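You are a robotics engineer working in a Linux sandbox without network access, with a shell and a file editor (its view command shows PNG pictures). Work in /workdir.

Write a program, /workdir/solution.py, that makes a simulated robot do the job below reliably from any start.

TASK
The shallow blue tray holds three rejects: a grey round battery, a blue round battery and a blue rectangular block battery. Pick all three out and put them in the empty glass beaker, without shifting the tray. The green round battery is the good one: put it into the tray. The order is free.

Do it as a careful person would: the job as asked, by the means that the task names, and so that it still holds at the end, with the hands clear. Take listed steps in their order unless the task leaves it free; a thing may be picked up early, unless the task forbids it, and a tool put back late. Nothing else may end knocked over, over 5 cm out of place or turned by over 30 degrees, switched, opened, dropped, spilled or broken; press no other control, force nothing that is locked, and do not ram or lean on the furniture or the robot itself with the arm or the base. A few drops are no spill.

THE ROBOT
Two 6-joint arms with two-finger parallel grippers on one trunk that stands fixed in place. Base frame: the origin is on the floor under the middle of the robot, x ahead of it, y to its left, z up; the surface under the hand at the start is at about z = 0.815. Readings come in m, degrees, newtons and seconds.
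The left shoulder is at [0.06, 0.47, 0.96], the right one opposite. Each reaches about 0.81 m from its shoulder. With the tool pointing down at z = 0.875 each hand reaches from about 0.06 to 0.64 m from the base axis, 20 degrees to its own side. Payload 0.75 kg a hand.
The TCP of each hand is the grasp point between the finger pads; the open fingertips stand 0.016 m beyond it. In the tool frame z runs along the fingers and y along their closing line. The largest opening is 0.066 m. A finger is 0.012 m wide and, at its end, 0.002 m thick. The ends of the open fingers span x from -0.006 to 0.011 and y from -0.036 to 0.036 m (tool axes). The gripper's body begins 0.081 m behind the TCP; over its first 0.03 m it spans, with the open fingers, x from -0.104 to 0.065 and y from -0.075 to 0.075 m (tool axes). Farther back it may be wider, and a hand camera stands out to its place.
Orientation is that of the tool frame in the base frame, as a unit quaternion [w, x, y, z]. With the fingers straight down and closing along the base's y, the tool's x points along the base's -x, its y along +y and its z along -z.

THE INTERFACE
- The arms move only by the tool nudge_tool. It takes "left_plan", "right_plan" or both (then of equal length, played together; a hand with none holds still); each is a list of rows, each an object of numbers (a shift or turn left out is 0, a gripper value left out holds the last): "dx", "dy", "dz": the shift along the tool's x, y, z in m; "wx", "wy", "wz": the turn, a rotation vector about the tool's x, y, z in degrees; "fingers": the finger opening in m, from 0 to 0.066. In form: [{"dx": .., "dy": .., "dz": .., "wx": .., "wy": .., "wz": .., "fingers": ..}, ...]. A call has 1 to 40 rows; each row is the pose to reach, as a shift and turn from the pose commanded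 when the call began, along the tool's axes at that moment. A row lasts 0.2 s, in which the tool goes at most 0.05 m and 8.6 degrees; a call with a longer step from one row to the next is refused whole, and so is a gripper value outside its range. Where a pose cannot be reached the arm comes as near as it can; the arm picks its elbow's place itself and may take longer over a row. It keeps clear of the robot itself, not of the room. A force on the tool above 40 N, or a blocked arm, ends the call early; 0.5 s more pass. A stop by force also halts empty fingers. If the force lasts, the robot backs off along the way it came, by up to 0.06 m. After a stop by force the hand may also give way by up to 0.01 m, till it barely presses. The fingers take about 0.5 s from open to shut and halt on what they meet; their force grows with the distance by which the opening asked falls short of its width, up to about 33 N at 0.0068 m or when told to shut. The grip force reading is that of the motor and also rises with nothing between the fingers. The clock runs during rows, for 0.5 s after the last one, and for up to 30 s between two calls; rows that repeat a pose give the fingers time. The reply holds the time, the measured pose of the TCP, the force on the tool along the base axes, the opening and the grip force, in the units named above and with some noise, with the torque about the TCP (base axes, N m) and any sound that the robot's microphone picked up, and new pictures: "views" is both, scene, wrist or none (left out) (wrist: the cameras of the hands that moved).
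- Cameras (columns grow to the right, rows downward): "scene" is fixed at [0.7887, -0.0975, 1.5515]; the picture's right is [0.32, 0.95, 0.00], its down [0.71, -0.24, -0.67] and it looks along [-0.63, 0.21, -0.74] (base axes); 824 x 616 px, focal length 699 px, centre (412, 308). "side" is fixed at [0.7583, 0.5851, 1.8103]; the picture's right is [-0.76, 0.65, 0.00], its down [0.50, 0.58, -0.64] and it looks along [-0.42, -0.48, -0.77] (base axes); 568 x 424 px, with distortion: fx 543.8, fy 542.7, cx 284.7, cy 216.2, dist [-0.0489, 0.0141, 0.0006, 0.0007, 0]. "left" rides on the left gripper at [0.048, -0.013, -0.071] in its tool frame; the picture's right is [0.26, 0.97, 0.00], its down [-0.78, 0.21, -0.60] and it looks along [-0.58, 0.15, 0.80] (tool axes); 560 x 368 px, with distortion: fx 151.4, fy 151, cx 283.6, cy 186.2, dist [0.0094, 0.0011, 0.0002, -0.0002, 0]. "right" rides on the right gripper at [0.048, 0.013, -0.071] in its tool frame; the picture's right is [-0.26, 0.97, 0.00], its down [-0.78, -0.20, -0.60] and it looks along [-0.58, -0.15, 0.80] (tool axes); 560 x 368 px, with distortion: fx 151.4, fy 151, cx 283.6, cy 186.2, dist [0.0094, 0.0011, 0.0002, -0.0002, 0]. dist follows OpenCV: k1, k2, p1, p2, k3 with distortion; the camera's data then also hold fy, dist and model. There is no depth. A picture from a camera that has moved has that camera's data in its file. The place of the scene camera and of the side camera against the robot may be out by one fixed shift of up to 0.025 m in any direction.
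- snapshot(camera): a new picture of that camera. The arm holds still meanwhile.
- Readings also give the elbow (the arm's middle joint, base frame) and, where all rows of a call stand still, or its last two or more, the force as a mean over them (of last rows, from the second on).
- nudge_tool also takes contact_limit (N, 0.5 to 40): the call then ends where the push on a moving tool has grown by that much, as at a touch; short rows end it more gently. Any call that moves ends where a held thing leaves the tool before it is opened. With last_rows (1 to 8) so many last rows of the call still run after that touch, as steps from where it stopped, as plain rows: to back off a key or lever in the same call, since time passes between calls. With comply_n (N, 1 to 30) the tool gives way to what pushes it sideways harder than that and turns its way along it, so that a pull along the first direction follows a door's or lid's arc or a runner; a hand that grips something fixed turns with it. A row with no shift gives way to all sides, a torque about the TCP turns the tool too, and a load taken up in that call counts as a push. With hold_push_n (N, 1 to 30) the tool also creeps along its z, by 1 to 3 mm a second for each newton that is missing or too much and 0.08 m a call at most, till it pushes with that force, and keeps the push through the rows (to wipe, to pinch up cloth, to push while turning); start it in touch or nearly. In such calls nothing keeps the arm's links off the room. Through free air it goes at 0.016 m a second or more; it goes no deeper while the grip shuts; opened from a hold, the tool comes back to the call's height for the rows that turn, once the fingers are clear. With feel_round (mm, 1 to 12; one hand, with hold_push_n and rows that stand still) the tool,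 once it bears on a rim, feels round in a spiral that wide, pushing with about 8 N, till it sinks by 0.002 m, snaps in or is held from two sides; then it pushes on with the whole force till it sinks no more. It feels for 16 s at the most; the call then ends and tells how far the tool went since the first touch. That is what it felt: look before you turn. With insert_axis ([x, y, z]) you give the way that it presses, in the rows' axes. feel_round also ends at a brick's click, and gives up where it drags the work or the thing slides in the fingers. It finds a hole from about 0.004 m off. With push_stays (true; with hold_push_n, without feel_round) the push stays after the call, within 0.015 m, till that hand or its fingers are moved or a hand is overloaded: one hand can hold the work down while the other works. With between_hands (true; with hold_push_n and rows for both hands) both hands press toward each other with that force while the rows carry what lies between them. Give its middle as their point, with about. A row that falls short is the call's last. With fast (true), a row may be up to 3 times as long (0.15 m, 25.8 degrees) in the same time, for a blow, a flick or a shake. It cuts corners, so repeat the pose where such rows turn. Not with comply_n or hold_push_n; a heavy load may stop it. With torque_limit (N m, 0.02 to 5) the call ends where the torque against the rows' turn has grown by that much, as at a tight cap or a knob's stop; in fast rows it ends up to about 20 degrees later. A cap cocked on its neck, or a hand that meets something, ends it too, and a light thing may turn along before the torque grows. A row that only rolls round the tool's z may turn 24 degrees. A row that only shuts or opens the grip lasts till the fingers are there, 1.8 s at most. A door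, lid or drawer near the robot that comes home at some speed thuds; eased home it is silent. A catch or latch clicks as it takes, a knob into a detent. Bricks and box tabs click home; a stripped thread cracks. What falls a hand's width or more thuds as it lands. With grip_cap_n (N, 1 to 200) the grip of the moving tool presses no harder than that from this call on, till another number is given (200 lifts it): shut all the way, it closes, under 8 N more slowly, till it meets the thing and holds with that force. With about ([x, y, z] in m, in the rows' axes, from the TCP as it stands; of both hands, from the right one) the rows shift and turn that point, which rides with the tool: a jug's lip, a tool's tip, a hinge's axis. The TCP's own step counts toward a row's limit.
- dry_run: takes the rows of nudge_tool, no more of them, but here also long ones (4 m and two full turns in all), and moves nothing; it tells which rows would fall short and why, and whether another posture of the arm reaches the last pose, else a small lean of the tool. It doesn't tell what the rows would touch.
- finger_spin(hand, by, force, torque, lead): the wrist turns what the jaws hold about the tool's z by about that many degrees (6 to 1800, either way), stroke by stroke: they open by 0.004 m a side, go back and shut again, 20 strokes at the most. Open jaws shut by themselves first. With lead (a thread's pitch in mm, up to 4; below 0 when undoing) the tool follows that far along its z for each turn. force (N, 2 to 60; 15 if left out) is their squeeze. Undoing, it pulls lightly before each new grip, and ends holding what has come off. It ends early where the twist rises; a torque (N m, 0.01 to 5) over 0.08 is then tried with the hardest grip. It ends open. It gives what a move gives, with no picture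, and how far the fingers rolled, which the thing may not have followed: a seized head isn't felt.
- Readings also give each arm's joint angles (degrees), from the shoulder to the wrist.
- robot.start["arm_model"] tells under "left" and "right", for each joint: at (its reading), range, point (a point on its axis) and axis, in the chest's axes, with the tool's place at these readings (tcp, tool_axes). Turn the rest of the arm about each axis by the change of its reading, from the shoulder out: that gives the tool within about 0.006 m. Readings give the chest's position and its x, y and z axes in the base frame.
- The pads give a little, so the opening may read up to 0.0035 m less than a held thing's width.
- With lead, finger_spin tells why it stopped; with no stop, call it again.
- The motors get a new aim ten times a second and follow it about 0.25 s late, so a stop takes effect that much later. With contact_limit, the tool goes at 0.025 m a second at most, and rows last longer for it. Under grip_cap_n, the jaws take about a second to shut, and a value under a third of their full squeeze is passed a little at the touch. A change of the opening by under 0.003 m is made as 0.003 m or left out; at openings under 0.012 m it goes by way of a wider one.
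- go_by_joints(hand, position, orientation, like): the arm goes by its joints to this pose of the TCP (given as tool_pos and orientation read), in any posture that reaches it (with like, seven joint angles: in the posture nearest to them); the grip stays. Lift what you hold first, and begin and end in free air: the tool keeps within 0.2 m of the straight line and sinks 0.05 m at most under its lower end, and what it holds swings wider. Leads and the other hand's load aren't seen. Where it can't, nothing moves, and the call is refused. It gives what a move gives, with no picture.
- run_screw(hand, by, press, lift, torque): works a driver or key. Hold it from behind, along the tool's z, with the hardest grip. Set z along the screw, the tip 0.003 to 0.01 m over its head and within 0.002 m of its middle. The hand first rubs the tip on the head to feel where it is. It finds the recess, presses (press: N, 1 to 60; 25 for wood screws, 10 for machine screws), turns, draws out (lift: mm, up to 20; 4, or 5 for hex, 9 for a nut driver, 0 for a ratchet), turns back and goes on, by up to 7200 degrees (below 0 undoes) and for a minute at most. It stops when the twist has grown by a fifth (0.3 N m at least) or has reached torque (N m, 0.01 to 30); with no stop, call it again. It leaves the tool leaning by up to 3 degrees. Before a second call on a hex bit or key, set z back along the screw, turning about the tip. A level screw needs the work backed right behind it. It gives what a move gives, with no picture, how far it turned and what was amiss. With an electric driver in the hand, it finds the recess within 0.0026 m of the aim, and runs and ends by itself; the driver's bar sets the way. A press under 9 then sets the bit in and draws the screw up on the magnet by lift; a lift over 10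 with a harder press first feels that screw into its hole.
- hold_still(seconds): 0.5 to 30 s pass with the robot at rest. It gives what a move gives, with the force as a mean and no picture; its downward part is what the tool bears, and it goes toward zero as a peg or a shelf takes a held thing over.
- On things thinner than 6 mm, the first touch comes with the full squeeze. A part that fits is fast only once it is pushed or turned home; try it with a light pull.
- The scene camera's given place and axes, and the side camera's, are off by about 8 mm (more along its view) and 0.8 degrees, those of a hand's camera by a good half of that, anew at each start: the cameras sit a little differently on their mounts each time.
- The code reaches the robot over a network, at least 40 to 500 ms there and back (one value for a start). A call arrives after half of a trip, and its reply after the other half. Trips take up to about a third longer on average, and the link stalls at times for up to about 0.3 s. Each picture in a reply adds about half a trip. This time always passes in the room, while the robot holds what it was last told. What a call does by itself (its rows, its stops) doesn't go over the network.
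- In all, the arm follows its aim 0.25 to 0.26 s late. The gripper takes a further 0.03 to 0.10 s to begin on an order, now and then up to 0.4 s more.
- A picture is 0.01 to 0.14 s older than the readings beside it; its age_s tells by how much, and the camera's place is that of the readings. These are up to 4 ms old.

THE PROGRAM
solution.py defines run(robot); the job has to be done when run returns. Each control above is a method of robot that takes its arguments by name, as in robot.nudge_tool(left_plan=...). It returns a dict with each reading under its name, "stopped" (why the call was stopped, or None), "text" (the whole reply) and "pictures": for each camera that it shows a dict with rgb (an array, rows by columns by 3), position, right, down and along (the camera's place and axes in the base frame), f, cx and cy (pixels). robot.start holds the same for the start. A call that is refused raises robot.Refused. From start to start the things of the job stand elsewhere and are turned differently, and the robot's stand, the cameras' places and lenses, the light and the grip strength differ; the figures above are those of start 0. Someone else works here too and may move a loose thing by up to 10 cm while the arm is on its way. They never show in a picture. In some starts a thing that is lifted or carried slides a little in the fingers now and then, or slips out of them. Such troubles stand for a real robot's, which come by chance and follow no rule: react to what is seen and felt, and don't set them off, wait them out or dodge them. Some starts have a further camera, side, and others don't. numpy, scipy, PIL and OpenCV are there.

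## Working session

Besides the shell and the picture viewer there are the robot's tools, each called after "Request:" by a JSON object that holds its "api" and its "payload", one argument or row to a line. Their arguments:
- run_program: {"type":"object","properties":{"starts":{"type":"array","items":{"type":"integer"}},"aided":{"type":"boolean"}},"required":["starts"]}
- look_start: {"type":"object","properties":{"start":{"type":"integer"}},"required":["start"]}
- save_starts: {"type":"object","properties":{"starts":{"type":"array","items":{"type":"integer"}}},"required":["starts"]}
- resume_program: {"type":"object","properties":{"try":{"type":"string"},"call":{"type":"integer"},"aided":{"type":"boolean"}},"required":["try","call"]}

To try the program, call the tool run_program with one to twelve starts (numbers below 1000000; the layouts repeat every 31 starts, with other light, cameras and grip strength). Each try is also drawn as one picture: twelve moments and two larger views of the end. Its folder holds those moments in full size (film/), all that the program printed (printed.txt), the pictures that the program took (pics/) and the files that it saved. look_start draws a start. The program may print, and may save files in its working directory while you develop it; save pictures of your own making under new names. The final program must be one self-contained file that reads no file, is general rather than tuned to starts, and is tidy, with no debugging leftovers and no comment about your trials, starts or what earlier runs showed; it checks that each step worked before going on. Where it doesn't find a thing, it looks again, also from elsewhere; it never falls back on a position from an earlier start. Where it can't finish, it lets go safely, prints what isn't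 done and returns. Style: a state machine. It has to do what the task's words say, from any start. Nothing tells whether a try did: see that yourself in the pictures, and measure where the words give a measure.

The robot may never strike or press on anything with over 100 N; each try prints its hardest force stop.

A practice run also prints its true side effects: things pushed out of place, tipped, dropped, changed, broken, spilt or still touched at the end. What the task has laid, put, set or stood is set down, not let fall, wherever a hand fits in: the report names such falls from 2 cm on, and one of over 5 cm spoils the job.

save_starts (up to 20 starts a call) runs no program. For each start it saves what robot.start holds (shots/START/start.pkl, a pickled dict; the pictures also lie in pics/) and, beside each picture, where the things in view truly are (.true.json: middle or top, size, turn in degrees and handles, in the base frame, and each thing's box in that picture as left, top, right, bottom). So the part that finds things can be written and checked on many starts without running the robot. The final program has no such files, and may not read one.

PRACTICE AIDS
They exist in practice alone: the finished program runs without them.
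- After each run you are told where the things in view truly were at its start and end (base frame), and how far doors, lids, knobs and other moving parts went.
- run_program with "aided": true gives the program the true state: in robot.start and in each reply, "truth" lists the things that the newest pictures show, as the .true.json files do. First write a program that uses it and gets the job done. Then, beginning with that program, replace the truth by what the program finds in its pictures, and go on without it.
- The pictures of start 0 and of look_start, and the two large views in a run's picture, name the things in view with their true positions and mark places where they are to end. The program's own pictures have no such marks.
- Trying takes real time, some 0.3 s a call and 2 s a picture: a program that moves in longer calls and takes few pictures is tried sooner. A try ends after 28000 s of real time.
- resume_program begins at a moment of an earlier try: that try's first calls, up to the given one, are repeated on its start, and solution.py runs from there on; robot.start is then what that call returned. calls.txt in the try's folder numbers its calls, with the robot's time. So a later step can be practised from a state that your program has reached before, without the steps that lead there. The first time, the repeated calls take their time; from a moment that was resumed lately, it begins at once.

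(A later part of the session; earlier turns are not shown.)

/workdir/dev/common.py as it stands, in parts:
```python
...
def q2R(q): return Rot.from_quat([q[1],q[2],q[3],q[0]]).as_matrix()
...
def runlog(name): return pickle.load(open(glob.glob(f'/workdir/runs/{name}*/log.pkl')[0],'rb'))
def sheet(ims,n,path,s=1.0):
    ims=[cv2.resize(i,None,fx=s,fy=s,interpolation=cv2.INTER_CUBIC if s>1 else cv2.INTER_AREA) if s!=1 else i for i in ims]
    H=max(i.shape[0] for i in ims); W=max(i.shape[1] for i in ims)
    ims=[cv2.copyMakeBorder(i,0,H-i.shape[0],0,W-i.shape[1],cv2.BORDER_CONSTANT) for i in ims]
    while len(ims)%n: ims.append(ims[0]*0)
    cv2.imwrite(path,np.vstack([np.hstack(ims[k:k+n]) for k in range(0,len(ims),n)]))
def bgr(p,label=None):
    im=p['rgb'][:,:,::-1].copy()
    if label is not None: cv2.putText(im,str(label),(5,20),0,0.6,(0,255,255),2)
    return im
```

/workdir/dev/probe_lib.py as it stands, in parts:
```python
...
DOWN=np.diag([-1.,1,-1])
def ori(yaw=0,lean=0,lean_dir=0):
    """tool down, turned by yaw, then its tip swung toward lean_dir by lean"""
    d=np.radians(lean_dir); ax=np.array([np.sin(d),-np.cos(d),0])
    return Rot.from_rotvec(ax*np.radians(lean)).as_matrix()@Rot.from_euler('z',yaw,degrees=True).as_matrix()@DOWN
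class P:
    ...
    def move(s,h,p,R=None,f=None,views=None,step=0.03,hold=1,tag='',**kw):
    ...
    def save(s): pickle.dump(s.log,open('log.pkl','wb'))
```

Request:
{"api": "run_program", "payload": {
  "starts": [16],
  "aided": true
}}

```text
start 16: the program ran to its end; ended at 102 s after 56 calls; force stops 0; side effects: none; picture: runs/005_start16/film.png
truly, at the start (base frame, m): block battery middle [0.499, 0.137, 0.843], turned 0.0 degrees; lab beaker middle [0.287, 0.137, 0.862], turned 175.0 degrees; rechargeable battery middle [0.49, 0.066, 0.826], turned 0.0 degrees; rechargeable battery middle [0.49, 0.098, 0.826], turned 0.0 degrees; rechargeable battery middle [0.339, -0.1, 0.822], turned -75.0 degrees; battery tray top [0.49, 0.1, 0.818], turned -90.0 degrees; battery tray middle [0.49, 0.1, 0.824], turned -90.0 degrees; tester spring contact middle [0.571, 0.207, 0.841], slid to -0.0 (shut 0.0, open 0.004); cross screwdriver middle [0.55, -0.13, 0.83], turned -84.0 degrees; battery tester middle [0.62, 0.2, 0.829], turned -98.0 degrees; test key middle [0.642, 0.197, 0.844], slid to -0.0 (shut 0.0, open 0.002)
truly, at the end (base frame, m): block battery middle [0.295, 0.125, 0.843], turned 2.0 degrees; lab beaker middle [0.289, 0.139, 0.862], turned 162.0 degrees; rechargeable battery middle [0.289, 0.152, 0.833], turned -10.0 degrees; rechargeable battery middle [0.29, 0.14, 0.826], turned 2.0 degrees; rechargeable battery middle [0.339, -0.1, 0.822], turned -75.0 degrees; battery tray top [0.492, 0.082, 0.818], turned -89.0 degrees; battery tray middle [0.492, 0.082, 0.824], turned -89.0 degrees; tester spring contact middle [0.571, 0.207, 0.841], slid to -0.0 (shut 0.0, open 0.004); spray bottle trigger middle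 [0.64, -0.423, 1.04], turned to -0.0 degrees (shut 0.0, open 20.0); spray bottle middle [0.627, -0.389, 0.95], turned 110.0 degrees; battery tester middle [0.62, 0.2, 0.829], turned -98.0 degrees; test key middle [0.642, 0.197, 0.844], slid to -0.0 (shut 0.0, open 0.002); cross screwdriver middle [0.55, -0.13, 0.83], turned -84.0 degrees; failed print middle [0.66, -0.03, 0.823], turned -90.0 degrees; music kit middle [0.359, -0.684, 0.827], turned -90.0 degrees
truly, parts that move: tester spring contact slides from 0 (shut) to 4 (open) mm: -0 at the start, -0 to -0 on the way, -0 at the end; test key slides from 0 (shut) to 2 (open) mm: -0 at the start, -0 to -0 on the way, -0 at the end; charger switch turns from -12 (shut) to 12 (open) degrees: -12 at the start, -12 to -12 on the way, -12 at the end; left spring contact slides from 0 (shut) to 4 (open) mm: -0 at the start, -0 to -0 on the way, -0 at the end; right spring contact slides from 0 (shut) to 4 (open) mm: -0 at the start, -0 to -0 on the way, -0 at the end; spray bottle trigger turns from 0 (shut) to 20 (open) degrees: -0 at the start, -0 to -0 on the way, -0 at the end
4.9] [-0.5 -0.3 -0. ] F [-2.2, 3.1, 1.7] w 0.0189 0.1 None
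['t: 65.6', "left joints allow a turn about the tool's z of: [230.0, -120.0]"]
37 out left t 68.5 cmd [0.2904 0.1395 1.0367] err [  0.    1.  -11.5] [1.4 0.9 0.1] F [-0.3, 1.5, -9.1] w 0.0189 0.1 None
38  left t 71.1 cmd [0.4894 0.0667 0.9874] err [-0.9 -1.4 -0.3] [-0.2  0.2 -0.2] F [-24.2, 24.5, -9.8] w 0.0318 0.1 None
39  left t 72.8 cmd [0.4894 0.0667 0.8674] err [ 1.6 -2.8  6.8] [-0.5 -0.3 -0.2] F [4.3, -4.4, 7.0] w 0.0318 0.0 None
40  left t 73.9 cmd [0.4878 0.0696 0.8605] err [ 1.3 -3.6  6.9] [-0.6 -0.1 -0.2] F [2.7, -4.0, 5.5] w 0.0318 0.1 None
41 above left t 75.0 cmd [0.4881 0.0703 0.8605] err [-0.7 -2.1  2.5] [-0.3  0.3 -0.3] F [7.2, -7.3, 4.8] w 0.0318 0.1 None
42  left t 77.3 cmd [0.4881 0.0703 0.8345] err [ 0.6 -0.9  6. ] [-0.6 -0.2  0. ] F [4.9, -4.7, 5.2] w 0.0318 0.0 None
43 at left t 78.6 cmd [0.4888 0.0677 0.8314] err [1.1 0.5 6.2] [-0.5 -0.2  0.1] F [-17.3, 19.4, 3.6] w 0.0322 0.2 None
44 at left t 79.9 cmd [0.4883 0.0662 0.8312] err [1.7 1.9 6.4] [-0.5 -0.2  0.1] F [-17.0, 18.1, 4.0] w 0.0322 0.6 None
45 shut left t 82.6 cmd [0.4883 0.0662 0.8312] err [2.3 1.3 5.8] [-0.3 -0.4  0.3] F [-3.4, 4.3, 7.2] w 0.0129 12.1 None
46  left t 85.0 cmd [0.4883 0.0662 0.8612] err [ -1.9   3.9 -16.3] [1.2 1.2 0.3] F [-7.8, 8.8, -6.6] w 0.0129 15.9 None
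47 lifted left t 86.9 cmd [0.4883 0.0662 0.9912] err [ 1.7  1.3 -1.6] [0.5 0.4 0.3] F [-17.8, 19.1, -11.1] w 0.0129 16.0 None
48  left t 89.5 cmd [0.2906 0.137  0.986 ] err [ 2.7  0.6 -7.4] [1.  0.3 0. ] F [10.2, -13.4, 1.5] w 0.0129 16.0 None
49  left t 90.5 cmd [0.2879 0.1364 0.9934] err [ 1.3 -0.7 -8.7] [ 1.   0.7 -0. ] F [9.6, -12.3, 0.4] w 0.0129 15.8 None
50 over left t 91.6 cmd [0.2893 0.1377 0.9947] err [ 0.6 -1.1 -8.4] [0.9 0.7 0. ] F [11.3, -14.6, 2.7] w 0.0129 16.6 None
51  left t 93.0 cmd [0.2906 0.137  0.941 ] err [1.7 0.3 4.5] [-0.6 -0.6  0. ] F [0.7, -2.9, 6.7] w 0.0129 16.1 None
52  left t 94.0 cmd [0.2889 0.1367 0.9365] err [3.3 0.7 4.8] [-0.8 -0.8  0. ] F [2.0, -0.8, 2.9] w 0.0129 16.6 None
53 in left t 96.7 cmd [0.2889 0.1367 0.8965] err [ 2.  -0.5  6.7] [-0.5 -0.7 -0. ] F [3.4, -3.1, 7.0] w 0.0129 16.1 None
54 open left t 98.7 cmd [0.2889 0.1367 0.8965] err [ 1.7 -0.   5.4] [-0.5 -0.7 -0. ] F [2.4, -4.1, 5.4] w 0.0189 0.1 None
['t: 98.7', "left joints allow a turn about the tool's z of: [230.0, -120.0]"]
55 out left t 101.7 cmd [0.2889 0.1367 0.9965] err [  0.7   1.8 -11.2] [1.5 0.7 0.1] F [-0.4, 2.1, -10.2] w 0.0189 0.1 None
```

```bash
cd /workdir/dev; python3 -c "
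from common import *
L=runlog('005'); prev=None
for i,(tag,r,c) in enumerate(L):
    T=r.get('truth') or []
    d=[(t['name'][:5],t['centre'],t.get('yaw'),t.get('tilt')) for t in T if 'centre' in t and t['name'] in('battery tray','lab beaker')]
    d=sorted(d)
    if c and i<38: print(i,tag,np.round(c[1],4),(1000*(np.array(r[c[0]+'_tool_pos'])-c[1])).round(1),r['left_wrist_force'],r['left_grip_width'],r['left_grasp_force'],d if d!=prev else '')
    elif d!=prev: print(i,d)
    prev=d
sheet([bgr(L[i][1]['pictures']['left'],i)[:270,130:490] for i in (8,9,11,14,17,19,23,26,27,32,35,36,37,44,53)],5,'../out/a.jpg',1.05)
"
```

```text
0 [('batte', [0.49, 0.1, 0.824], -90.0, 0), ('lab b', [0.287, 0.137, 0.862], 175.0, 0)]
1  [ 0.3  -0.3   1.05] [-1.6  1.7 -5.4] [0.1, 0.2, 0.0] 0.0659 0.1 
2  [0.5006 0.1381 1.0123] [-2.5 -1.3  0.2] [-24.0, 17.7, -10.4] 0.0451 0.1 
3  [0.5006 0.1381 0.8923] [-0.3  0.4  8.3] [4.7, -3.4, 6.2] 0.0451 0.0 
4  [0.501  0.1378 0.884 ] [-1.6  1.9  5.3] [-9.3, 7.2, 1.0] 0.0451 0.1 
5 above [0.5022 0.1362 0.8869] [-2.   2.9  1.3] [-8.8, 6.9, 0.4] 0.0451 0.1 
6  [0.5022 0.1362 0.8609] [ 0.2 -0.9  7.1] [-3.0, 1.1, 4.6] 0.0451 0.1 
7 at [0.5005 0.139  0.8552] [-0.4 -1.8  4.1] [7.0, -6.0, 3.8] 0.0451 0.0 
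8 at [0.501  0.1399 0.8582] [-1.1 -2.4  0.8] [-2.1, 1.8, 0.5] 0.0451 0.2 
9 shut [0.501  0.1399 0.8582] [-0.3 -0.8  0.4] [1.2, -0.8, 3.0] 0.017 12.3 
10  [0.501  0.1399 0.8882] [ -5.2   3.4 -22.6] [-1.4, 0.8, -9.4] 0.017 11.8 
11 lifted [0.501  0.1399 1.0182] [0.2 0.2 1.5] [-24.4, 18.9, -12.3] 0.017 12.1 
12  [0.2906 0.137  0.986 ] [-0.2 -0.7 -7.8] [12.0, -16.9, 2.6] 0.017 12.3 
13  [0.2908 0.1377 0.9938] [-1.  -1.5 -8.2] [8.8, -13.3, 0.2] 0.017 12.4 
14 over [0.2916 0.1385 0.9942] [-0.7 -1.5 -8.6] [7.8, -12.5, 0.0] 0.017 12.4 
15  [0.2906 0.137  0.981 ] [ 0.6 -0.5  2.6] [4.4, -5.9, 5.4] 0.017 12.5 
16  [0.29   0.1375 0.9784] [ 0.6 -0.9  4.1] [3.6, -4.3, 5.6] 0.017 11.9 
17 in [0.29   0.1375 0.9384] [ 0.6 -1.2  6.7] [2.4, -2.2, 6.3] 0.017 12.2 
18 open [0.29   0.1375 0.9384] [ 1.4 -0.4  4.9] [2.3, -4.3, 6.2] 0.0229 0.1 [('batte', [0.49, 0.1, 0.824], -90.0, 0), ('lab b', [0.279, 0.143, 0.862], 174.0, 0)]
19 out [0.29   0.1375 1.0384] [  0.2   0.9 -12.3] [-1.1, 1.6, -9.5] 0.0229 0.0 
20  [0.4902 0.0986 0.9874] [-3.1 -0.7  1.9] [-22.3, 20.8, -9.6] 0.0318 0.1 
21  [0.4902 0.0986 0.8674] [ 0.8 -1.5  7.2] [4.7, -4.7, 6.2] 0.0318 0.1 
22  [0.4895 0.1001 0.8602] [ 1.9 -0.8  5.7] [0.1, -0.5, 4.2] 0.0318 0.0 
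23 above [0.4883 0.0994 0.8617] [ 2.5 -0.3  3.8] [-2.8, 2.1, 2.1] 0.0318 0.0 
24  [0.4883 0.0994 0.8357] [ 1.3 -0.8  6.1] [6.0, -4.7, 7.1] 0.0318 0.0 
25 at [0.489  0.0994 0.8312] [ 1.  -1.2  6.2] [6.3, -5.9, 7.3] 0.0318 0.1 
26 at [0.4892 0.0998 0.8312] [ 0.9 -1.6  6. ] [-9.3, 9.3, 3.9] 0.0318 0.1 
27 shut [0.4892 0.0998 0.8312] [ 1.6 -0.8  6. ] [-9.7, 8.6, 4.0] 0.0129 12.8 [('batte', [0.491, 0.092, 0.824], -90.0, 0), ('lab b', [0.279, 0.143, 0.862], 174.0, 0)]
28  [0.4892 0.0998 0.8612] [ -4.2   4.2 -21.4] [-3.3, 3.6, -8.5] 0.0129 13.5 [('batte', [0.49, 0.093, 0.824], -90.0, 0), ('lab b', [0.279, 0.143, 0.862], 174.0, 0)]
29 lifted [0.4892 0.0998 0.9912] [  0.1   0.7 -17.9] [-7.7, 8.9, -9.7] 0.0129 13.1 
30  [0.2906 0.137  0.986 ] [ 2.7 -0.7 -7.9] [12.0, -15.7, 3.2] 0.0129 13.1 
31  [0.2879 0.1377 0.9939] [ 1.4 -1.4 -9.4] [10.9, -15.5, 4.3] 0.0129 13.5 
32 over [0.2892 0.1384 0.9954] [-0.4 -2.1 -9.6] [9.5, -14.9, 2.8] 0.0129 12.9 
33  [0.2906 0.137  0.981 ] [ 0.2 -2.5  4.3] [1.6, -3.9, 7.2] 0.0129 12.9 
34  [0.2904 0.1395 0.9767] [ 1.8 -3.3  4.9] [0.7, -1.8, 5.1] 0.0129 12.9 
35 in [0.2904 0.1395 0.9367] [ 0.7 -1.7  6.6] [1.1, -3.6, 6.9] 0.0129 13.1 
36 open [0.2904 0.1395 0.9367] [ 0.5 -1.4  4.9] [-2.2, 3.1, 1.7] 0.0189 0.1 [('batte', [0.49, 0.093, 0.824], -90.0, 0), ('lab b', [0.278, 0.143, 0.862], 174.0, 0)]
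37 out [0.2904 0.1395 1.0367] [  0.    1.  -11.5] [-0.3, 1.5, -9.1] 0.0189 0.1 
43 [('batte', [0.492, 0.092, 0.824], -90.0, 0), ('lab b', [0.278, 0.143, 0.862], 174.0, 0)]
45 [('batte', [0.493, 0.082, 0.824], -89.0, 0), ('lab b', [0.278, 0.143, 0.862], 174.0, 0)]
46 [('batte', [0.492, 0.082, 0.824], -89.0, 0), ('lab b', [0.278, 0.143, 0.862], 174.0, 0)]
53 [('batte', [0.492, 0.082, 0.824], -89.0, 0), ('lab b', [0.287, 0.142, 0.862], 163.0, 0)]
54 [('batte', [0.492, 0.082, 0.824], -89.0, 0), ('lab b', [0.289, 0.139, 0.862], 162.0, 0)]
```

View /workdir/out/a.jpg

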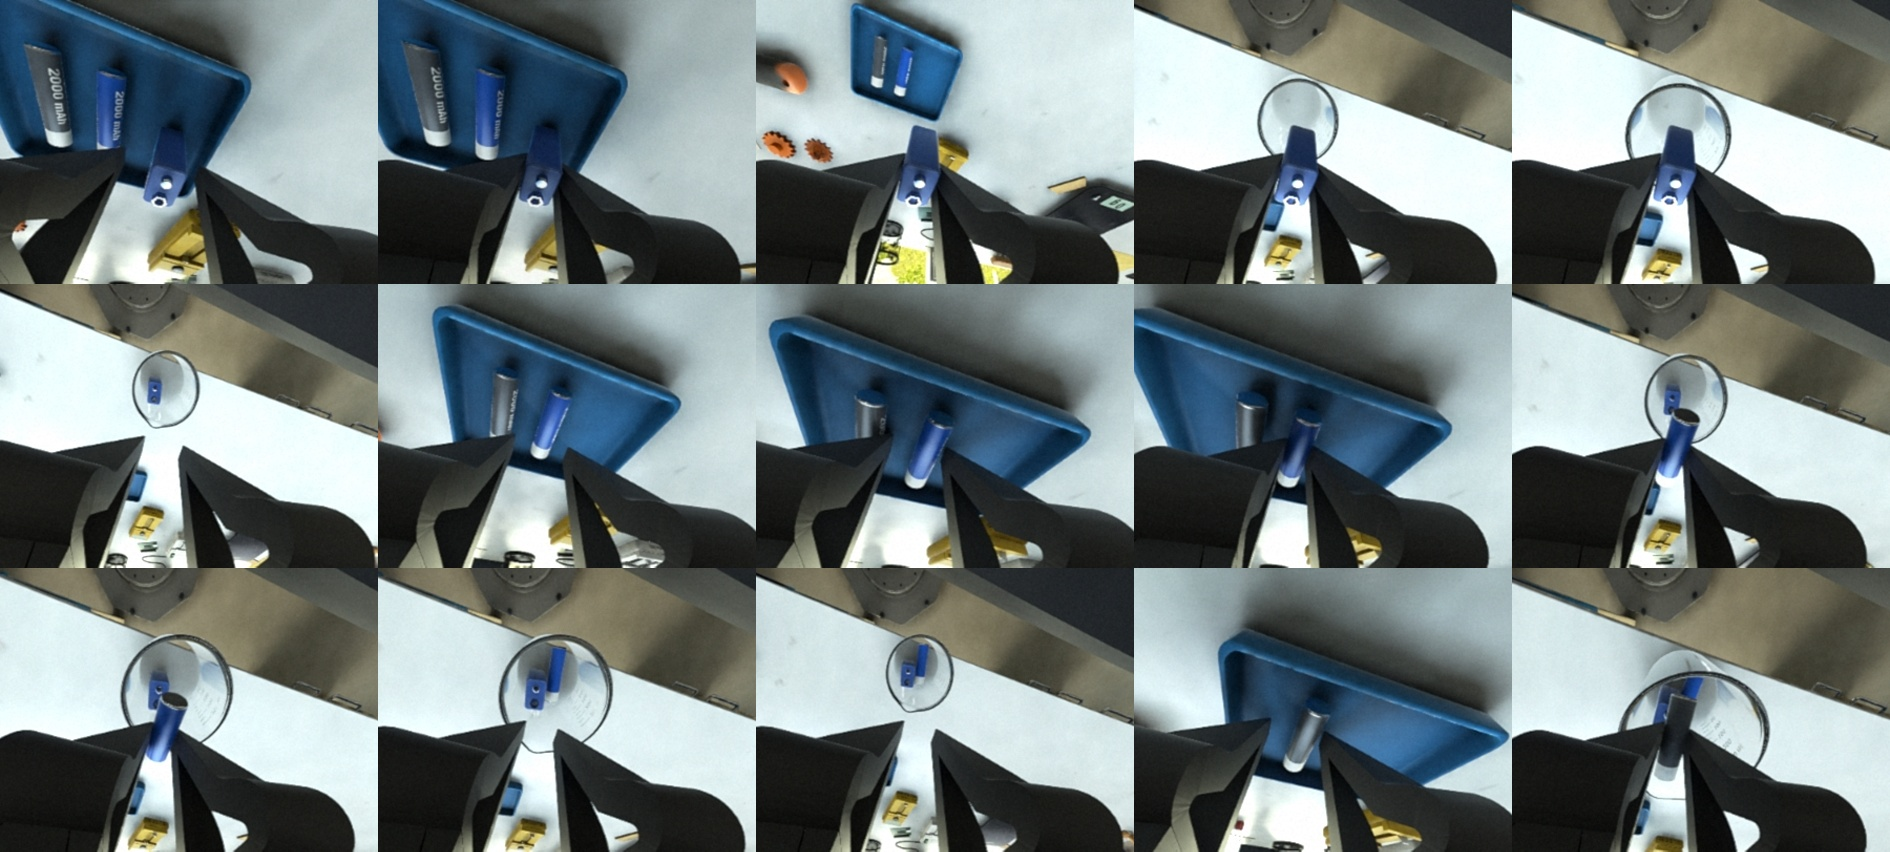

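```bash
cd /workdir/dev; cat > kin.py <<'E'
from common import *
class Kin:
    def __init__(s,start,h):
        m=start['arm_model'][h]; k=[0,1,3,4,5,6]; c=np.array(start['chest position'])
        s.at=np.radians(m['at'])[k]; s.pt=np.array(m['point'])[k]+[0,0,0.96]; s.ax=np.array(m['axis'])[k]; s.ax/=np.linalg.norm(s.ax,axis=1)[:,None]
        s.p=np.array(m['tcp'])+[0,0,0.96]; u,_,vt=np.linalg.svd(np.array(m['tool_axes']).T); s.R=u@vt; s.k=k
    def fk(s,q):
        R=np.eye(3); t=np.zeros(3); ax=[]; pt=[]
        for a,p,d in zip(s.ax,s.pt,q-s.at):
            ax.append(R@a); pt.append(R@p+t); Q=cv2.Rodrigues(a*d)[0]; t=t+R@(p-Q@p); R=R@Q
        p=R@s.p+t; ax=np.array(ax); J=np.vstack([np.cross(ax,p-np.array(pt)).T,ax.T])
        return p,R@s.R,J
    def ik(s,p,R,q):
        q=q.copy()
        for i in range(30):
            a,B,J=s.fk(q); e=np.r_[p-a,Rot.from_matrix(R@B.T).as_rotvec()]
            q+=np.linalg.solve(J.T@J+1e-7*np.eye(6),J.T@e)
        return q
if __name__=='__main__':
    np.set_printoptions(suppress=True,linewidth=200,precision=2,floatmode='fixed',sign=' ')
    L=runlog(sys.argv[1]); h=sys.argv[2]; k=Kin(L[0][1],h); q0=k.at
    for i,(tag,r,c) in enumerate(L):
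        if not c or c[0]!=h: continue
        q=np.radians(r[h+'_joint angles'])[k.k]; qm=k.ik(np.array(r[h+'_tool_pos']),q2R(r[h+'_orientation']),q); qc=k.ik(c[1],c[2],q)
        print(i,'dq',np.degrees(qm-q0),'cmd-meas',np.degrees(qc-qm),'fk',(k.fk(q)[0]-r[h+'_tool_pos'])*1000); q0=qm
E
python3 kin.py 005 left | head -48
```

```text
2 dq [-12.33  30.73 -30.97  -0.79  -8.43 -12.29] cmd-meas [-0.17  0.41 -0.69 -0.27  0.29 -0.20] fk [-0.44 -0.31 -0.31]
3 dq [ -0.27   0.65  20.43  -0.09 -21.75   0.03] cmd-meas [ 0.09  1.06 -0.33 -0.25 -0.04  0.17] fk [-0.25 -0.45 -0.16]
4 dq [ 0.01  1.12  0.11 -0.17 -0.10  0.07] cmd-meas [ 0.17  1.03 -0.83 -0.33  0.04  0.27] fk [-0.24 -0.57  0.06]
5 dq [ 0.07  0.39 -0.49 -0.19  0.24  0.01] cmd-meas [ 0.18  0.58 -0.77 -0.21 -0.15  0.36] fk [ 0.10  0.39 -0.08]
6 dq [ 0.20  1.50  1.35 -0.12 -3.68  0.31] cmd-meas [-0.02  0.68  0.12 -0.13 -0.30  0.16] fk [-0.15  0.15 -0.76]
7 dq [-0.03  0.13  1.48  0.04 -1.35 -0.02] cmd-meas [-0.12  0.28  0.28 -0.18 -0.33  0.07] fk [-0.01 -0.15  0.40]
8 dq [-0.00  0.06 -0.07 -0.02  0.17  0.00] cmd-meas [-0.23 -0.02  0.19 -0.13 -0.10 -0.06] fk [-0.03  0.12 -0.31]
9 dq [-0.22  0.02  0.03  0.11  0.03 -0.26] cmd-meas [-0.01 -0.04  0.15 -0.24 -0.13  0.20] fk [-0.26  0.11 -0.46]
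10 dq [-0.01 -0.16 -1.29 -0.05  3.81 -0.04] cmd-meas [-0.00 -1.77 -1.08 -0.15  0.46  0.13] fk [ 0.11 -0.49  0.05]
11 dq [ -0.07  -2.69 -24.77   0.07  25.16  -0.38] cmd-meas [ 0.07 -0.23  0.71 -0.12 -0.57 -0.05] fk [-0.12 -0.08 -0.26]
12 dq [ 18.29 -26.23  49.40   0.91 -14.37  18.37] cmd-meas [-0.21 -1.18  0.10  0.28 -0.13 -0.27] fk [-0.00  0.33  0.41]
13 dq [ 0.01 -1.00 -0.06  0.14  0.05  0.09] cmd-meas [-0.44 -1.32  0.22  0.42 -0.29 -0.63] fk [ 0.21 -0.22  0.07]
14 dq [-0.43 -0.06  0.09  0.49 -0.11 -0.64] cmd-meas [-0.24 -1.43  0.29  0.07 -0.35 -0.36] fk [-0.23 -0.01 -0.43]
15 dq [ 0.03 -0.02  0.42 -0.06 -0.72  0.04] cmd-meas [ 0.17  0.10  0.36 -0.30 -0.25  0.23] fk [ 0.11  0.18 -0.49]
16 dq [ 0.27 -0.04  0.27 -0.42 -0.24  0.35] cmd-meas [ 0.08  0.25  0.45 -0.17 -0.26  0.12] fk [ 0.54  0.23 -0.41]
17 dq [ 0.05  1.72  5.01 -0.07 -7.05 -0.03] cmd-meas [ 0.03  0.65  0.42 -0.11 -0.31  0.18] fk [ 0.01  0.04 -0.24]
18 dq [-0.11  0.03  0.32 -0.10 -0.42 -0.19] cmd-meas [ 0.14  0.62  0.11 -0.02  0.10  0.37] fk [ 0.12 -0.36  0.09]
19 dq [  0.13  -1.82 -13.63  -0.18  17.96   0.30] cmd-meas [ 0.00 -1.15 -0.82  0.18  0.28 -0.01] fk [ 0.14  0.21  0.01]
20 dq [-12.17  28.49 -37.41  -5.88  -2.76 -12.35] cmd-meas [-0.20  0.25 -0.03 -0.20 -0.49 -0.05] fk [-0.35 -0.00  0.37]
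21 dq [ -0.24   2.87  17.00  -0.54 -20.44   1.90] cmd-meas [ 0.04  0.40  0.65 -0.34 -0.62  0.60] fk [-0.51 -0.53 -0.34]
22 dq [-0.03  0.59  0.61 -0.56 -0.76  0.86] cmd-meas [ 0.10  0.24  0.65 -0.12 -0.46  0.34] fk [ 0.43 -0.30  0.26]
23 dq [-0.03  0.03 -0.00  0.27  0.07 -0.01] cmd-meas [ 0.20  0.02  0.70 -0.17 -0.40  0.09] fk [-0.00  0.04 -0.04]
24 dq [ 0.06  1.54  1.86 -0.04 -3.38  0.36] cmd-meas [ 0.13  0.38  0.52 -0.38 -0.57  0.26] fk [ 0.41  0.39  0.15]
25 dq [-0.00  0.46  0.03 -0.02 -0.49 -0.05] cmd-meas [ 0.09  0.37  0.53 -0.38 -0.57  0.34] fk [-0.21 -0.53  0.38]
26 dq [-0.01  0.03 -0.02  0.00 -0.01 -0.01] cmd-meas [ 0.05  0.33  0.58 -0.38 -0.58  0.29] fk [-0.10 -0.32  0.62]
27 dq [ 0.00 -0.01  0.04 -0.36 -0.03  0.04] cmd-meas [ 0.04  0.33  0.54 -0.01 -0.55  0.25] fk [ 0.13  0.20 -0.30]
28 dq [-0.05 -0.02 -0.78  0.48  3.38 -0.37] cmd-meas [ 0.09 -1.86 -0.57 -0.21  0.14  0.02] fk [ 0.01 -0.02  0.10]
29 dq [  0.02  -3.72 -19.03   0.56  22.13  -2.47] cmd-meas [ 0.07 -1.44 -0.66 -0.03  0.29 -0.30] fk [ 0.46  0.08 -0.14]
30 dq [ 12.15 -28.76  44.88   6.29  -7.07  11.95] cmd-meas [ 0.12 -1.49  0.52  0.28 -0.23 -0.05] fk [ 0.03 -0.17  0.20]
31 dq [ 0.41 -1.44  0.74  0.12 -0.48  0.38] cmd-meas [-0.16 -1.50  0.23  0.44  0.04 -0.48] fk [ 0.25  0.35 -0.17]
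32 dq [-0.21 -0.22  0.05  0.55 -0.01 -0.78] cmd-meas [-0.25 -1.32 -0.06  0.06  0.30 -0.13] fk [-0.12 -0.15 -0.05]
33 dq [ 0.01  0.05  0.03 -0.21 -0.79  0.06] cmd-meas [-0.09  0.32  0.40 -0.18  0.14  0.29] fk [-0.52 -0.07 -0.05]
34 dq [-0.11  0.40  0.17 -0.40 -0.00  0.44] cmd-meas [-0.08  0.25  0.62  0.05  0.28  0.14] fk [-0.38 -0.35  0.29]
35 dq [-0.03  1.79  5.08  0.05 -6.56  0.20] cmd-meas [-0.05  0.61  0.47 -0.01 -0.25 -0.04] fk [ 0.04  0.25  0.15]
36 dq [ 0.02  0.20  0.06 -0.04 -0.01  0.03] cmd-meas [-0.07  0.41  0.41  0.02 -0.25 -0.07] fk [ 0.11  0.14 -0.06]
37 dq [ -0.13  -2.16 -13.29   0.00  17.67  -0.07] cmd-meas [ 0.07 -1.09 -0.75  0.03  0.18 -0.05] fk [ 0.46 -0.16  0.07]
38 dq [ -8.91  33.43 -45.69  -8.29  -2.47  -9.84] cmd-meas [-0.05 -0.05  0.07 -0.32  0.05  0.05] fk [-0.64 -0.36 -0.23]
39 dq [ -0.03   1.50  19.02  -1.01 -20.76   3.32] cmd-meas [-0.03  0.06  1.16 -0.22 -0.64  0.30] fk [-0.24 -0.21  0.32]
40 dq [-0.04  0.14  0.97  0.05 -0.53  0.19] cmd-meas [-0.02  0.01  1.29 -0.49 -0.72  0.42] fk [-0.04 -0.26  0.20]
41 dq [ 0.02 -0.03  0.87 -0.19 -0.34  0.06] cmd-meas [-0.03 -0.04  0.60 -0.57 -0.49  0.48] fk [-0.01 -0.38  0.22]
42 dq [-0.11  1.19  2.31 -0.56 -3.92  1.04] cmd-meas [ 0.08  0.59  0.02 -0.34 -0.06  0.16] fk [-0.44 -0.31  0.05]
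43 dq [ 0.03  0.68 -0.72 -0.09  0.13  0.05] cmd-meas [ 0.19  0.72 -0.17 -0.28 -0.06  0.24] fk [-0.25 -0.07 -0.24]
44 dq [-0.00  0.03 -0.06  0.00  0.03 -0.01] cmd-meas [ 0.33  0.87 -0.42 -0.30  0.06  0.37] fk [-0.12  0.22 -0.19]
45 dq [ 0.12  0.28 -0.39 -0.41  0.17  0.49] cmd-meas [ 0.21  0.59 -0.03  0.11 -0.12 -0.12] fk [-0.25  0.23 -0.36]
46 dq [ 0.08 -0.03 -1.81  0.51  3.98 -0.85] cmd-meas [ 0.13 -1.46 -0.22 -0.03 -0.08 -0.10] fk [-0.13 -0.19  0.32]
47 dq [ -0.04  -1.73 -24.53   0.86  24.85  -4.32] cmd-meas [ 0.18 -1.16  1.93  0.08 -1.46  0.13] fk [ 0.15  0.13 -0.68]
48 dq [  8.83 -34.40  57.53   9.01 -11.18   9.40] cmd-meas [ 0.21 -1.16  0.16  0.31 -0.04  0.14] fk [ 0.02 -0.21 -0.01]
49 dq [ 0.34 -0.94  0.10  0.60 -0.02  0.22] cmd-meas [ 0.09 -1.37  0.18  0.02 -0.06  0.09] fk [ 0.23 -0.04 -0.24]
```

```bash
cd /workdir; cat > dev/p4.py <<'E'
def run(robot):
    s=P(robot)
    try:
        h='left'; R=ori(0,12,-10); g=np.array([0.49,0.09,0.92])
        s.move('right',[0.3,-0.3,1.05],DOWN)
        s.move(h,g+[0,0,0.08],R,f=0.03)
        def go(d,**k):
            pc,Rc=s.cmd[h]; s.move(h,pc+np.array(d)/1000,Rc,**k)
        go([0,0,-40],step=0.01)
        for i in range(4): go([0,0,0],hold=0)
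        go([0,0,0],hold=10); go([0,0,0],hold=20)
        for i in range(6): go([0,0,-2],hold=0)
        for i in range(6): go([0,2,0],hold=0)
        for i in range(6): go([0,-2,0],hold=0)
        for i in range(5): go([2,0,0],hold=0)
        for i in range(8): go([0,0,5],hold=0)
        go([0,0,0],hold=10); go([0,0,0],hold=20)
        for i in range(8): go([0,0,-5],hold=0)
        s.last=robot.hold_still(seconds=5); s.log.append(('hold',s.last,(h,*s.cmd[h])))
        s.last=robot.hold_still(seconds=10); s.log.append(('hold',s.last,(h,*s.cmd[h])))
    finally:
        s.save()
E
cat dev/probe_lib.py dev/p4.py > solution.py
cat > dev/kin2.py <<'E'
from kin import *
np.set_printoptions(suppress=True,linewidth=200,precision=2,floatmode='fixed',sign=' ')
L=runlog(sys.argv[1]); h=sys.argv[2]; k=Kin(L[0][1],h); q0=k.at; c0=p0=np.zeros(3)
f=lambda v,n=1:' '.join(f'{x:5.{n}f}' for x in v)
for i,(tag,r,c) in enumerate(L):
    if not c or c[0]!=h: continue
    q=np.radians(r[h+'_joint angles'])[k.k]; p=np.array(r[h+'_tool_pos']); qm=k.ik(p,q2R(r[h+'_orientation']),q); qc=k.ik(c[1],c[2],q)
    tau=k.fk(qm)[2].T@np.r_[r[h+'_wrist_force'],r[h+'_torque']]
    print(i,r['t'],'dc',f((c[1]-c0)*1000,0),'|dp',f((p-p0)*1000),'|c-m',f(np.degrees(qc-qm)[[0,1,2,4]],2),'|tau',f(tau[[0,1,2,4]])); q0=qm; c0=c[1]; p0=p
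E
```

```text
(no output)
```

Request:
{"api": "run_program", "payload": {
  "starts": [16]
}}

```text
start 16: the program ran to its end; ended at 77 s after 52 calls; force stops 0; side effects: none; picture: runs/006_start16/film.png
truly, at the start (base frame, m): block battery middle [0.499, 0.137, 0.843], turned 0.0 degrees; lab beaker middle [0.287, 0.137, 0.862], turned 175.0 degrees; rechargeable battery middle [0.49, 0.066, 0.826], turned 0.0 degrees; rechargeable battery middle [0.49, 0.098, 0.826], turned 0.0 degrees; rechargeable battery middle [0.339, -0.1, 0.822], turned -75.0 degrees; battery tray top [0.49, 0.1, 0.818], turned -90.0 degrees; battery tray middle [0.49, 0.1, 0.824], turned -90.0 degrees; tester spring contact middle [0.571, 0.207, 0.841], slid to -0.0 (shut 0.0, open 0.004); cross screwdriver middle [0.55, -0.13, 0.83], turned -84.0 degrees; battery tester middle [0.62, 0.2, 0.829], turned -98.0 degrees; test key middle [0.642, 0.197, 0.844], slid to -0.0 (shut 0.0, open 0.002)
truly, at the end (base frame, m): block battery middle [0.499, 0.137, 0.843], turned 0.0 degrees; lab beaker middle [0.287, 0.137, 0.862], turned 175.0 degrees; rechargeable battery middle [0.49, 0.066, 0.826], turned 0.0 degrees; rechargeable battery middle [0.49, 0.098, 0.826], turned 0.0 degrees; rechargeable battery middle [0.339, -0.1, 0.822], turned -75.0 degrees; battery tray top [0.49, 0.1, 0.818], turned -90.0 degrees; battery tray middle [0.49, 0.1, 0.824], turned -90.0 degrees; tester spring contact middle [0.571, 0.207, 0.841], slid to -0.0 (shut 0.0, open 0.004); battery tester middle [0.62, 0.2, 0.829], turned -98.0 degrees; test key middle [0.642, 0.197, 0.844], slid to -0.0 (shut 0.0, open 0.002); failed print middle [0.66, -0.03, 0.823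], turned -90.0 degrees; cross screwdriver middle [0.55, -0.13, 0.83], turned -84.0 degrees; printed gear middle [0.67, -0.1, 0.826], turned -90.0 degrees; marker pen middle [0.75, -0.03, 0.824], turned -70.0 degrees; controller board middle [0.76, 0.24, 0.82], turned -70.0 degrees; charger switch middle [0.745, 0.323, 0.846], turned to -12.0 degrees (shut -12.0, open 12.0)
truly, parts that move: tester spring contact slides from 0 (shut) to 4 (open) mm: -0 at the start, -0 to -0 on the way, -0 at the end; test key slides from 0 (shut) to 2 (open) mm: -0 at the start, -0 to -0 on the way, -0 at the end; charger switch turns from -12 (shut) to 12 (open) degrees: -12 at the start, -12 to -12 on the way, -12 at the end
1  0.5] [-0.1  0.2 -0.1] F [-22.2, 20.2, -6.4] w 0.03 0.0 None
30  left t 36.7 cmd [0.496 0.09  0.948] err [-1.1 -0.6  0.2] [-0.1  0.2 -0.1] F [-22.7, 20.6, -6.7] w 0.03 0.1 None
31  left t 37.5 cmd [0.498 0.09  0.948] err [-1.8 -1.4 -0.6] [ 0.   0.2 -0.1] F [-20.4, 18.3, -5.4] w 0.03 0.2 None
32  left t 38.4 cmd [0.5   0.09  0.948] err [-1.8 -1.  -0.9] [ 0.   0.2 -0.1] F [-22.8, 21.0, -7.2] w 0.03 0.1 None
33  left t 39.3 cmd [0.5   0.09  0.953] err [-0.5 -1.1 -0.2] [ 0.   0.1 -0.1] F [-23.2, 21.2, -7.4] w 0.03 0.1 None
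34  left t 40.2 cmd [0.5   0.09  0.958] err [ 0.5 -1.1 -0.7] [ 0.   0.2 -0.1] F [-23.5, 20.9, -8.3] w 0.03 0.0 None
35  left t 41.0 cmd [0.5   0.09  0.963] err [-0.2 -0.6 -3.8] [0.2 0.3 0. ] F [-21.2, 19.7, -8.2] w 0.03 0.0 None
36  left t 41.9 cmd [0.5   0.09  0.968] err [-0.3 -0.2 -1.3] [ 0.1  0.3 -0.1] F [-23.9, 20.4, -8.8] w 0.03 0.0 None
37  left t 42.8 cmd [0.5   0.09  0.973] err [ 0.3 -0.4 -0.1] [ 0.1  0.2 -0.1] F [-24.6, 22.3, -8.9] w 0.03 0.0 None
38  left t 43.7 cmd [0.5   0.09  0.978] err [ 0.1 -0.5 -0.3] [ 0.   0.1 -0.1] F [-24.8, 22.0, -9.3] w 0.03 0.0 None
39  left t 44.7 cmd [0.5   0.09  0.983] err [ 0.  -0.3  0.8] [ 0.   0.1 -0. ] F [-25.1, 22.9, -10.5] w 0.03 0.1 None
40  left t 45.6 cmd [0.5   0.09  0.988] err [ 0.5 -0.5  1. ] [ 0.   0.2 -0. ] F [-24.5, 24.1, -11.4] w 0.03 0.1 None
41  left t 48.4 cmd [0.5   0.09  0.988] err [ 0.8 -0.7  1.3] [ 0.   0.1 -0. ] F [-20.0, 18.7, -7.5] w 0.03 0.0 None
42  left t 53.3 cmd [0.5   0.09  0.988] err [ 1.  -0.9  1.5] [-0.1  0.1  0.1] F [-14.5, 13.0, -5.4] w 0.03 0.2 None
43  left t 54.2 cmd [0.5   0.09  0.983] err [ 1.8 -1.8  2.9] [-0.1  0.1 -0. ] F [8.9, -8.7, 8.3] w 0.03 0.2 None
44  left t 55.1 cmd [0.5   0.09  0.978] err [ 1.4 -1.3 -3.5] [ 0.4  0.6 -0.2] F [14.7, -13.8, 8.0] w 0.03 0.1 None
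45  left t 55.9 cmd [0.5   0.09  0.973] err [ 1.8 -1.4 -7.3] [ 0.5  0.6 -0.4] F [16.2, -15.2, 6.9] w 0.03 0.0 None
46  left t 56.8 cmd [0.5   0.09  0.968] err [ 1.3 -1.  -9.3] [ 0.6  0.9 -0.4] F [18.9, -17.8, 6.4] w 0.03 0.0 None
47  left t 57.7 cmd [0.5   0.09  0.963] err [  0.8  -0.4 -12.3] [ 1.   1.3 -0.4] F [21.4, -19.7, 5.3] w 0.03 0.1 None
48  left t 58.6 cmd [0.5   0.09  0.958] err [  1.1  -1.  -12.3] [ 0.9  1.1 -0.4] F [20.4, -20.6, 5.5] w 0.03 0.1 None
49  left t 59.5 cmd [0.5   0.09  0.953] err [  1.2  -0.6 -12.7] [ 0.9  1.3 -0.3] F [20.4, -19.1, 4.7] w 0.03 0.1 None
50  left t 60.3 cmd [0.5   0.09  0.948] err [  0.6  -0.4 -14.1] [ 1.   1.4 -0.3] F [22.6, -19.5, 4.6] w 0.03 0.0 None
```

```bash
cd /workdir/dev; python3 kin2.py 006 left
```

```text
2 5.1 dc   490    90  1000 |dp 487.0  87.4 1000.3 |c-m -0.30 -0.12  0.33 -0.41 |tau  -0.4   4.6   8.0   6.5
3 7.0 dc     0     0   -40 |dp   2.3   1.0 -49.8 |c-m -0.03 -1.44  0.95 -0.72 |tau   0.4  -3.0  -6.2  -4.6
4 7.9 dc     0     0     0 |dp   0.0   0.2  -0.2 |c-m -0.05 -1.49  1.00 -0.82 |tau   0.7  -2.8  -5.9  -4.5
5 8.7 dc     0     0     0 |dp   0.0   0.1  -0.1 |c-m -0.04 -1.47  0.95 -0.78 |tau   0.9  -2.3  -5.4  -4.2
6 9.6 dc     0     0     0 |dp  -0.1   0.1   0.0 |c-m -0.04 -1.43  0.87 -0.74 |tau   0.7  -2.2  -4.9  -3.7
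7 10.5 dc     0     0     0 |dp   0.0   0.1  -0.1 |c-m -0.03 -1.40  0.81 -0.71 |tau   1.0  -2.6  -5.0  -3.6
8 13.4 dc     0     0     0 |dp   0.0   0.2   0.0 |c-m -0.02 -1.36  0.73 -0.67 |tau   0.1  -1.4  -3.8  -3.1
9 18.3 dc     0     0     0 |dp   0.1   0.3   0.2 |c-m  0.01 -1.32  0.69 -0.67 |tau  -0.1  -0.8  -2.5  -2.0
10 19.1 dc     0     0    -2 |dp   0.6  -0.3  -0.1 |c-m  0.01 -1.26  0.91 -0.70 |tau   0.3  -2.9  -5.2  -3.6
11 20.0 dc     0     0    -2 |dp  -0.2   0.3  -2.3 |c-m  0.04 -1.24  0.83 -0.72 |tau   0.8  -3.2  -6.2  -4.4
12 20.9 dc     0     0    -2 |dp  -0.4   0.3  -3.8 |c-m  0.07 -1.19  0.41 -0.43 |tau   0.7  -2.8  -6.5  -4.9
13 21.8 dc     0     0    -2 |dp   0.3  -0.3  -1.1 |c-m  0.04 -1.22  0.64 -0.53 |tau   1.0  -3.0  -5.9  -4.3
14 22.6 dc     0     0    -2 |dp   0.4  -0.4  -0.5 |c-m  0.04 -1.22  0.90 -0.63 |tau   0.3  -3.0  -5.8  -4.1
15 23.5 dc     0     0    -2 |dp   0.4  -0.3  -0.3 |c-m  0.04 -1.20  1.17 -0.77 |tau   1.1  -3.1  -5.8  -4.0
16 24.4 dc     0     2     0 |dp  -0.6   1.5  -4.1 |c-m -0.07 -1.61  1.15 -0.75 |tau   0.9  -3.1  -6.3  -4.5
17 25.3 dc     0     2     0 |dp   0.1   2.6  -3.6 |c-m  0.03 -1.89  1.01 -0.67 |tau   0.4  -2.7  -6.9  -5.2
18 26.1 dc     0     2     0 |dp  -0.1   2.2  -3.3 |c-m  0.00 -2.27  1.09 -0.78 |tau   1.0  -2.5  -7.7  -6.1
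19 27.0 dc     0     2     0 |dp   0.0   2.1  -0.2 |c-m  0.01 -2.25  1.00 -0.71 |tau   0.9  -2.8  -7.8  -6.1
20 27.9 dc     0     2     0 |dp  -0.4   2.1  -0.5 |c-m -0.02 -2.15  0.72 -0.53 |tau   1.4  -2.0  -7.5  -6.1
21 28.8 dc     0     2     0 |dp   0.3   1.8  -0.4 |c-m -0.01 -2.25  0.82 -0.53 |tau   0.8  -2.5  -7.5  -5.8
22 29.6 dc     0    -2     0 |dp   0.0   0.5  -0.1 |c-m  0.19 -1.79 -0.01 -0.13 |tau   0.3   2.8   1.7  -0.0
23 30.5 dc     0    -2     0 |dp   0.8  -0.8   3.1 |c-m  0.34 -1.37 -0.21 -0.03 |tau  -0.4   4.5   4.9   2.2
24 31.4 dc     0    -2     0 |dp   0.0  -1.4   2.8 |c-m  0.39 -1.05 -0.26 -0.13 |tau  -0.6   4.5   5.5   2.9
25 32.3 dc     0    -2     0 |dp   0.5  -2.4   4.8 |c-m  0.38 -0.59 -0.22 -0.04 |tau  -1.0   3.9   6.4   4.1
26 33.2 dc     0    -2     0 |dp  -0.1  -2.3   4.3 |c-m  0.35 -0.26 -0.03 -0.24 |tau  -1.3   3.6   6.8   4.7
27 34.0 dc     0    -2     0 |dp  -0.1  -2.4   3.5 |c-m  0.31  0.03  0.09 -0.33 |tau  -1.2   3.9   8.0   5.8
28 34.9 dc     2     0     0 |dp   1.1  -1.3   0.2 |c-m  0.15  0.12 -0.05 -0.14 |tau  -1.0   3.9   8.0   5.8
29 35.8 dc     2     0     0 |dp   1.3  -1.0  -0.2 |c-m  0.02  0.06  0.01 -0.16 |tau  -0.3   3.7   7.8   5.8
30 36.7 dc     2     0     0 |dp   1.7  -0.5  -0.3 |c-m -0.04  0.02  0.02 -0.14 |tau  -0.3   3.9   7.9   5.9
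31 37.5 dc     2     0     0 |dp   1.3  -0.8  -0.8 |c-m -0.18 -0.07  0.05 -0.17 |tau  -0.2   3.1   6.8   5.2
32 38.4 dc     2     0     0 |dp   2.0   0.4  -0.3 |c-m -0.15  0.02 -0.17 -0.03 |tau  -0.5   4.2   8.1   6.0
33 39.3 dc     0     0     5 |dp   1.3  -0.1   5.7 |c-m -0.09 -0.22  0.39 -0.26 |tau  -0.5   4.2   8.0   6.1
34 40.2 dc     0     0     5 |dp   1.0   0.0   4.5 |c-m  0.01 -0.57  0.93 -0.53 |tau  -0.2   4.5   8.1   6.1
35 41.0 dc     0     0     5 |dp  -0.7   0.5   1.9 |c-m -0.04 -0.52  0.27 -0.17 |tau  -0.6   4.4   7.6   5.6
36 41.9 dc     0     0     5 |dp  -0.1   0.4   7.5 |c-m  0.01 -0.35  0.44 -0.42 |tau   0.1   4.5   8.0   6.1
37 42.8 dc     0     0     5 |dp   0.6  -0.2   6.2 |c-m  0.01 -0.50  0.94 -0.68 |tau  -0.5   4.4   8.1   6.5
38 43.7 dc     0     0     5 |dp  -0.2  -0.1   4.8 |c-m -0.00 -0.27  0.44 -0.27 |tau  -0.2   4.5   8.0   6.5
39 44.7 dc     0     0     5 |dp  -0.1   0.2   6.1 |c-m -0.00 -0.26  0.65 -0.48 |tau  -0.5   5.0   8.3   6.7
40 45.6 dc     0     0     5 |dp   0.5  -0.2   5.2 |c-m  0.05 -0.65  1.42 -0.94 |tau  -1.3   5.3   8.4   6.8
41 48.4 dc     0     0     0 |dp   0.3  -0.2   0.3 |c-m  0.03 -0.70  1.55 -0.94 |tau  -0.6   3.3   6.1   5.3
42 53.3 dc     0     0     0 |dp   0.2  -0.2   0.2 |c-m  0.05 -0.73  1.64 -0.93 |tau  -0.2   2.3   4.4   3.8
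43 54.2 dc     0     0    -5 |dp   0.8  -0.9  -3.6 |c-m  0.04 -1.28  2.93 -1.66 |tau   0.4  -4.2  -4.2  -2.4
44 55.1 dc     0     0    -5 |dp  -0.4   0.5 -11.4 |c-m  0.05 -1.49  2.15 -1.30 |tau   0.4  -4.0  -5.4  -3.9
45 55.9 dc     0     0    -5 |dp   0.4  -0.1  -8.8 |c-m  0.05 -1.53  1.49 -0.67 |tau   0.5  -3.5  -5.6  -4.2
46 56.8 dc     0     0    -5 |dp  -0.5   0.4  -7.0 |c-m  0.09 -1.65  1.39 -0.76 |tau   0.6  -3.4  -6.2  -4.9
47 57.7 dc     0     0    -5 |dp  -0.5   0.6  -8.0 |c-m  0.10 -1.94  1.38 -0.97 |tau   0.5  -3.0  -6.7  -5.5
48 58.6 dc     0     0    -5 |dp   0.3  -0.6  -5.0 |c-m  0.08 -1.98  1.44 -0.83 |tau   1.3  -3.2  -6.8  -5.5
49 59.5 dc     0     0    -5 |dp   0.1   0.4  -5.4 |c-m  0.14 -2.03  1.46 -0.89 |tau   0.7  -2.9  -6.5  -5.3
50 60.3 dc     0     0    -5 |dp  -0.6   0.2  -6.4 |c-m  0.11 -2.04  1.23 -0.81 |tau  -0.0  -3.1  -7.1  -5.6
51 66.0 dc     0     0     0 |dp   0.3   0.1   0.9 |c-m  0.14 -1.90  1.14 -0.69 |tau   0.3   0.4  -1.2  -1.5
52 76.7 dc     0     0     0 |dp   0.3   0.1   1.7 |c-m  0.17 -1.77  1.20 -0.72 |tau  -0.1  -0.0  -1.3  -1.4
```

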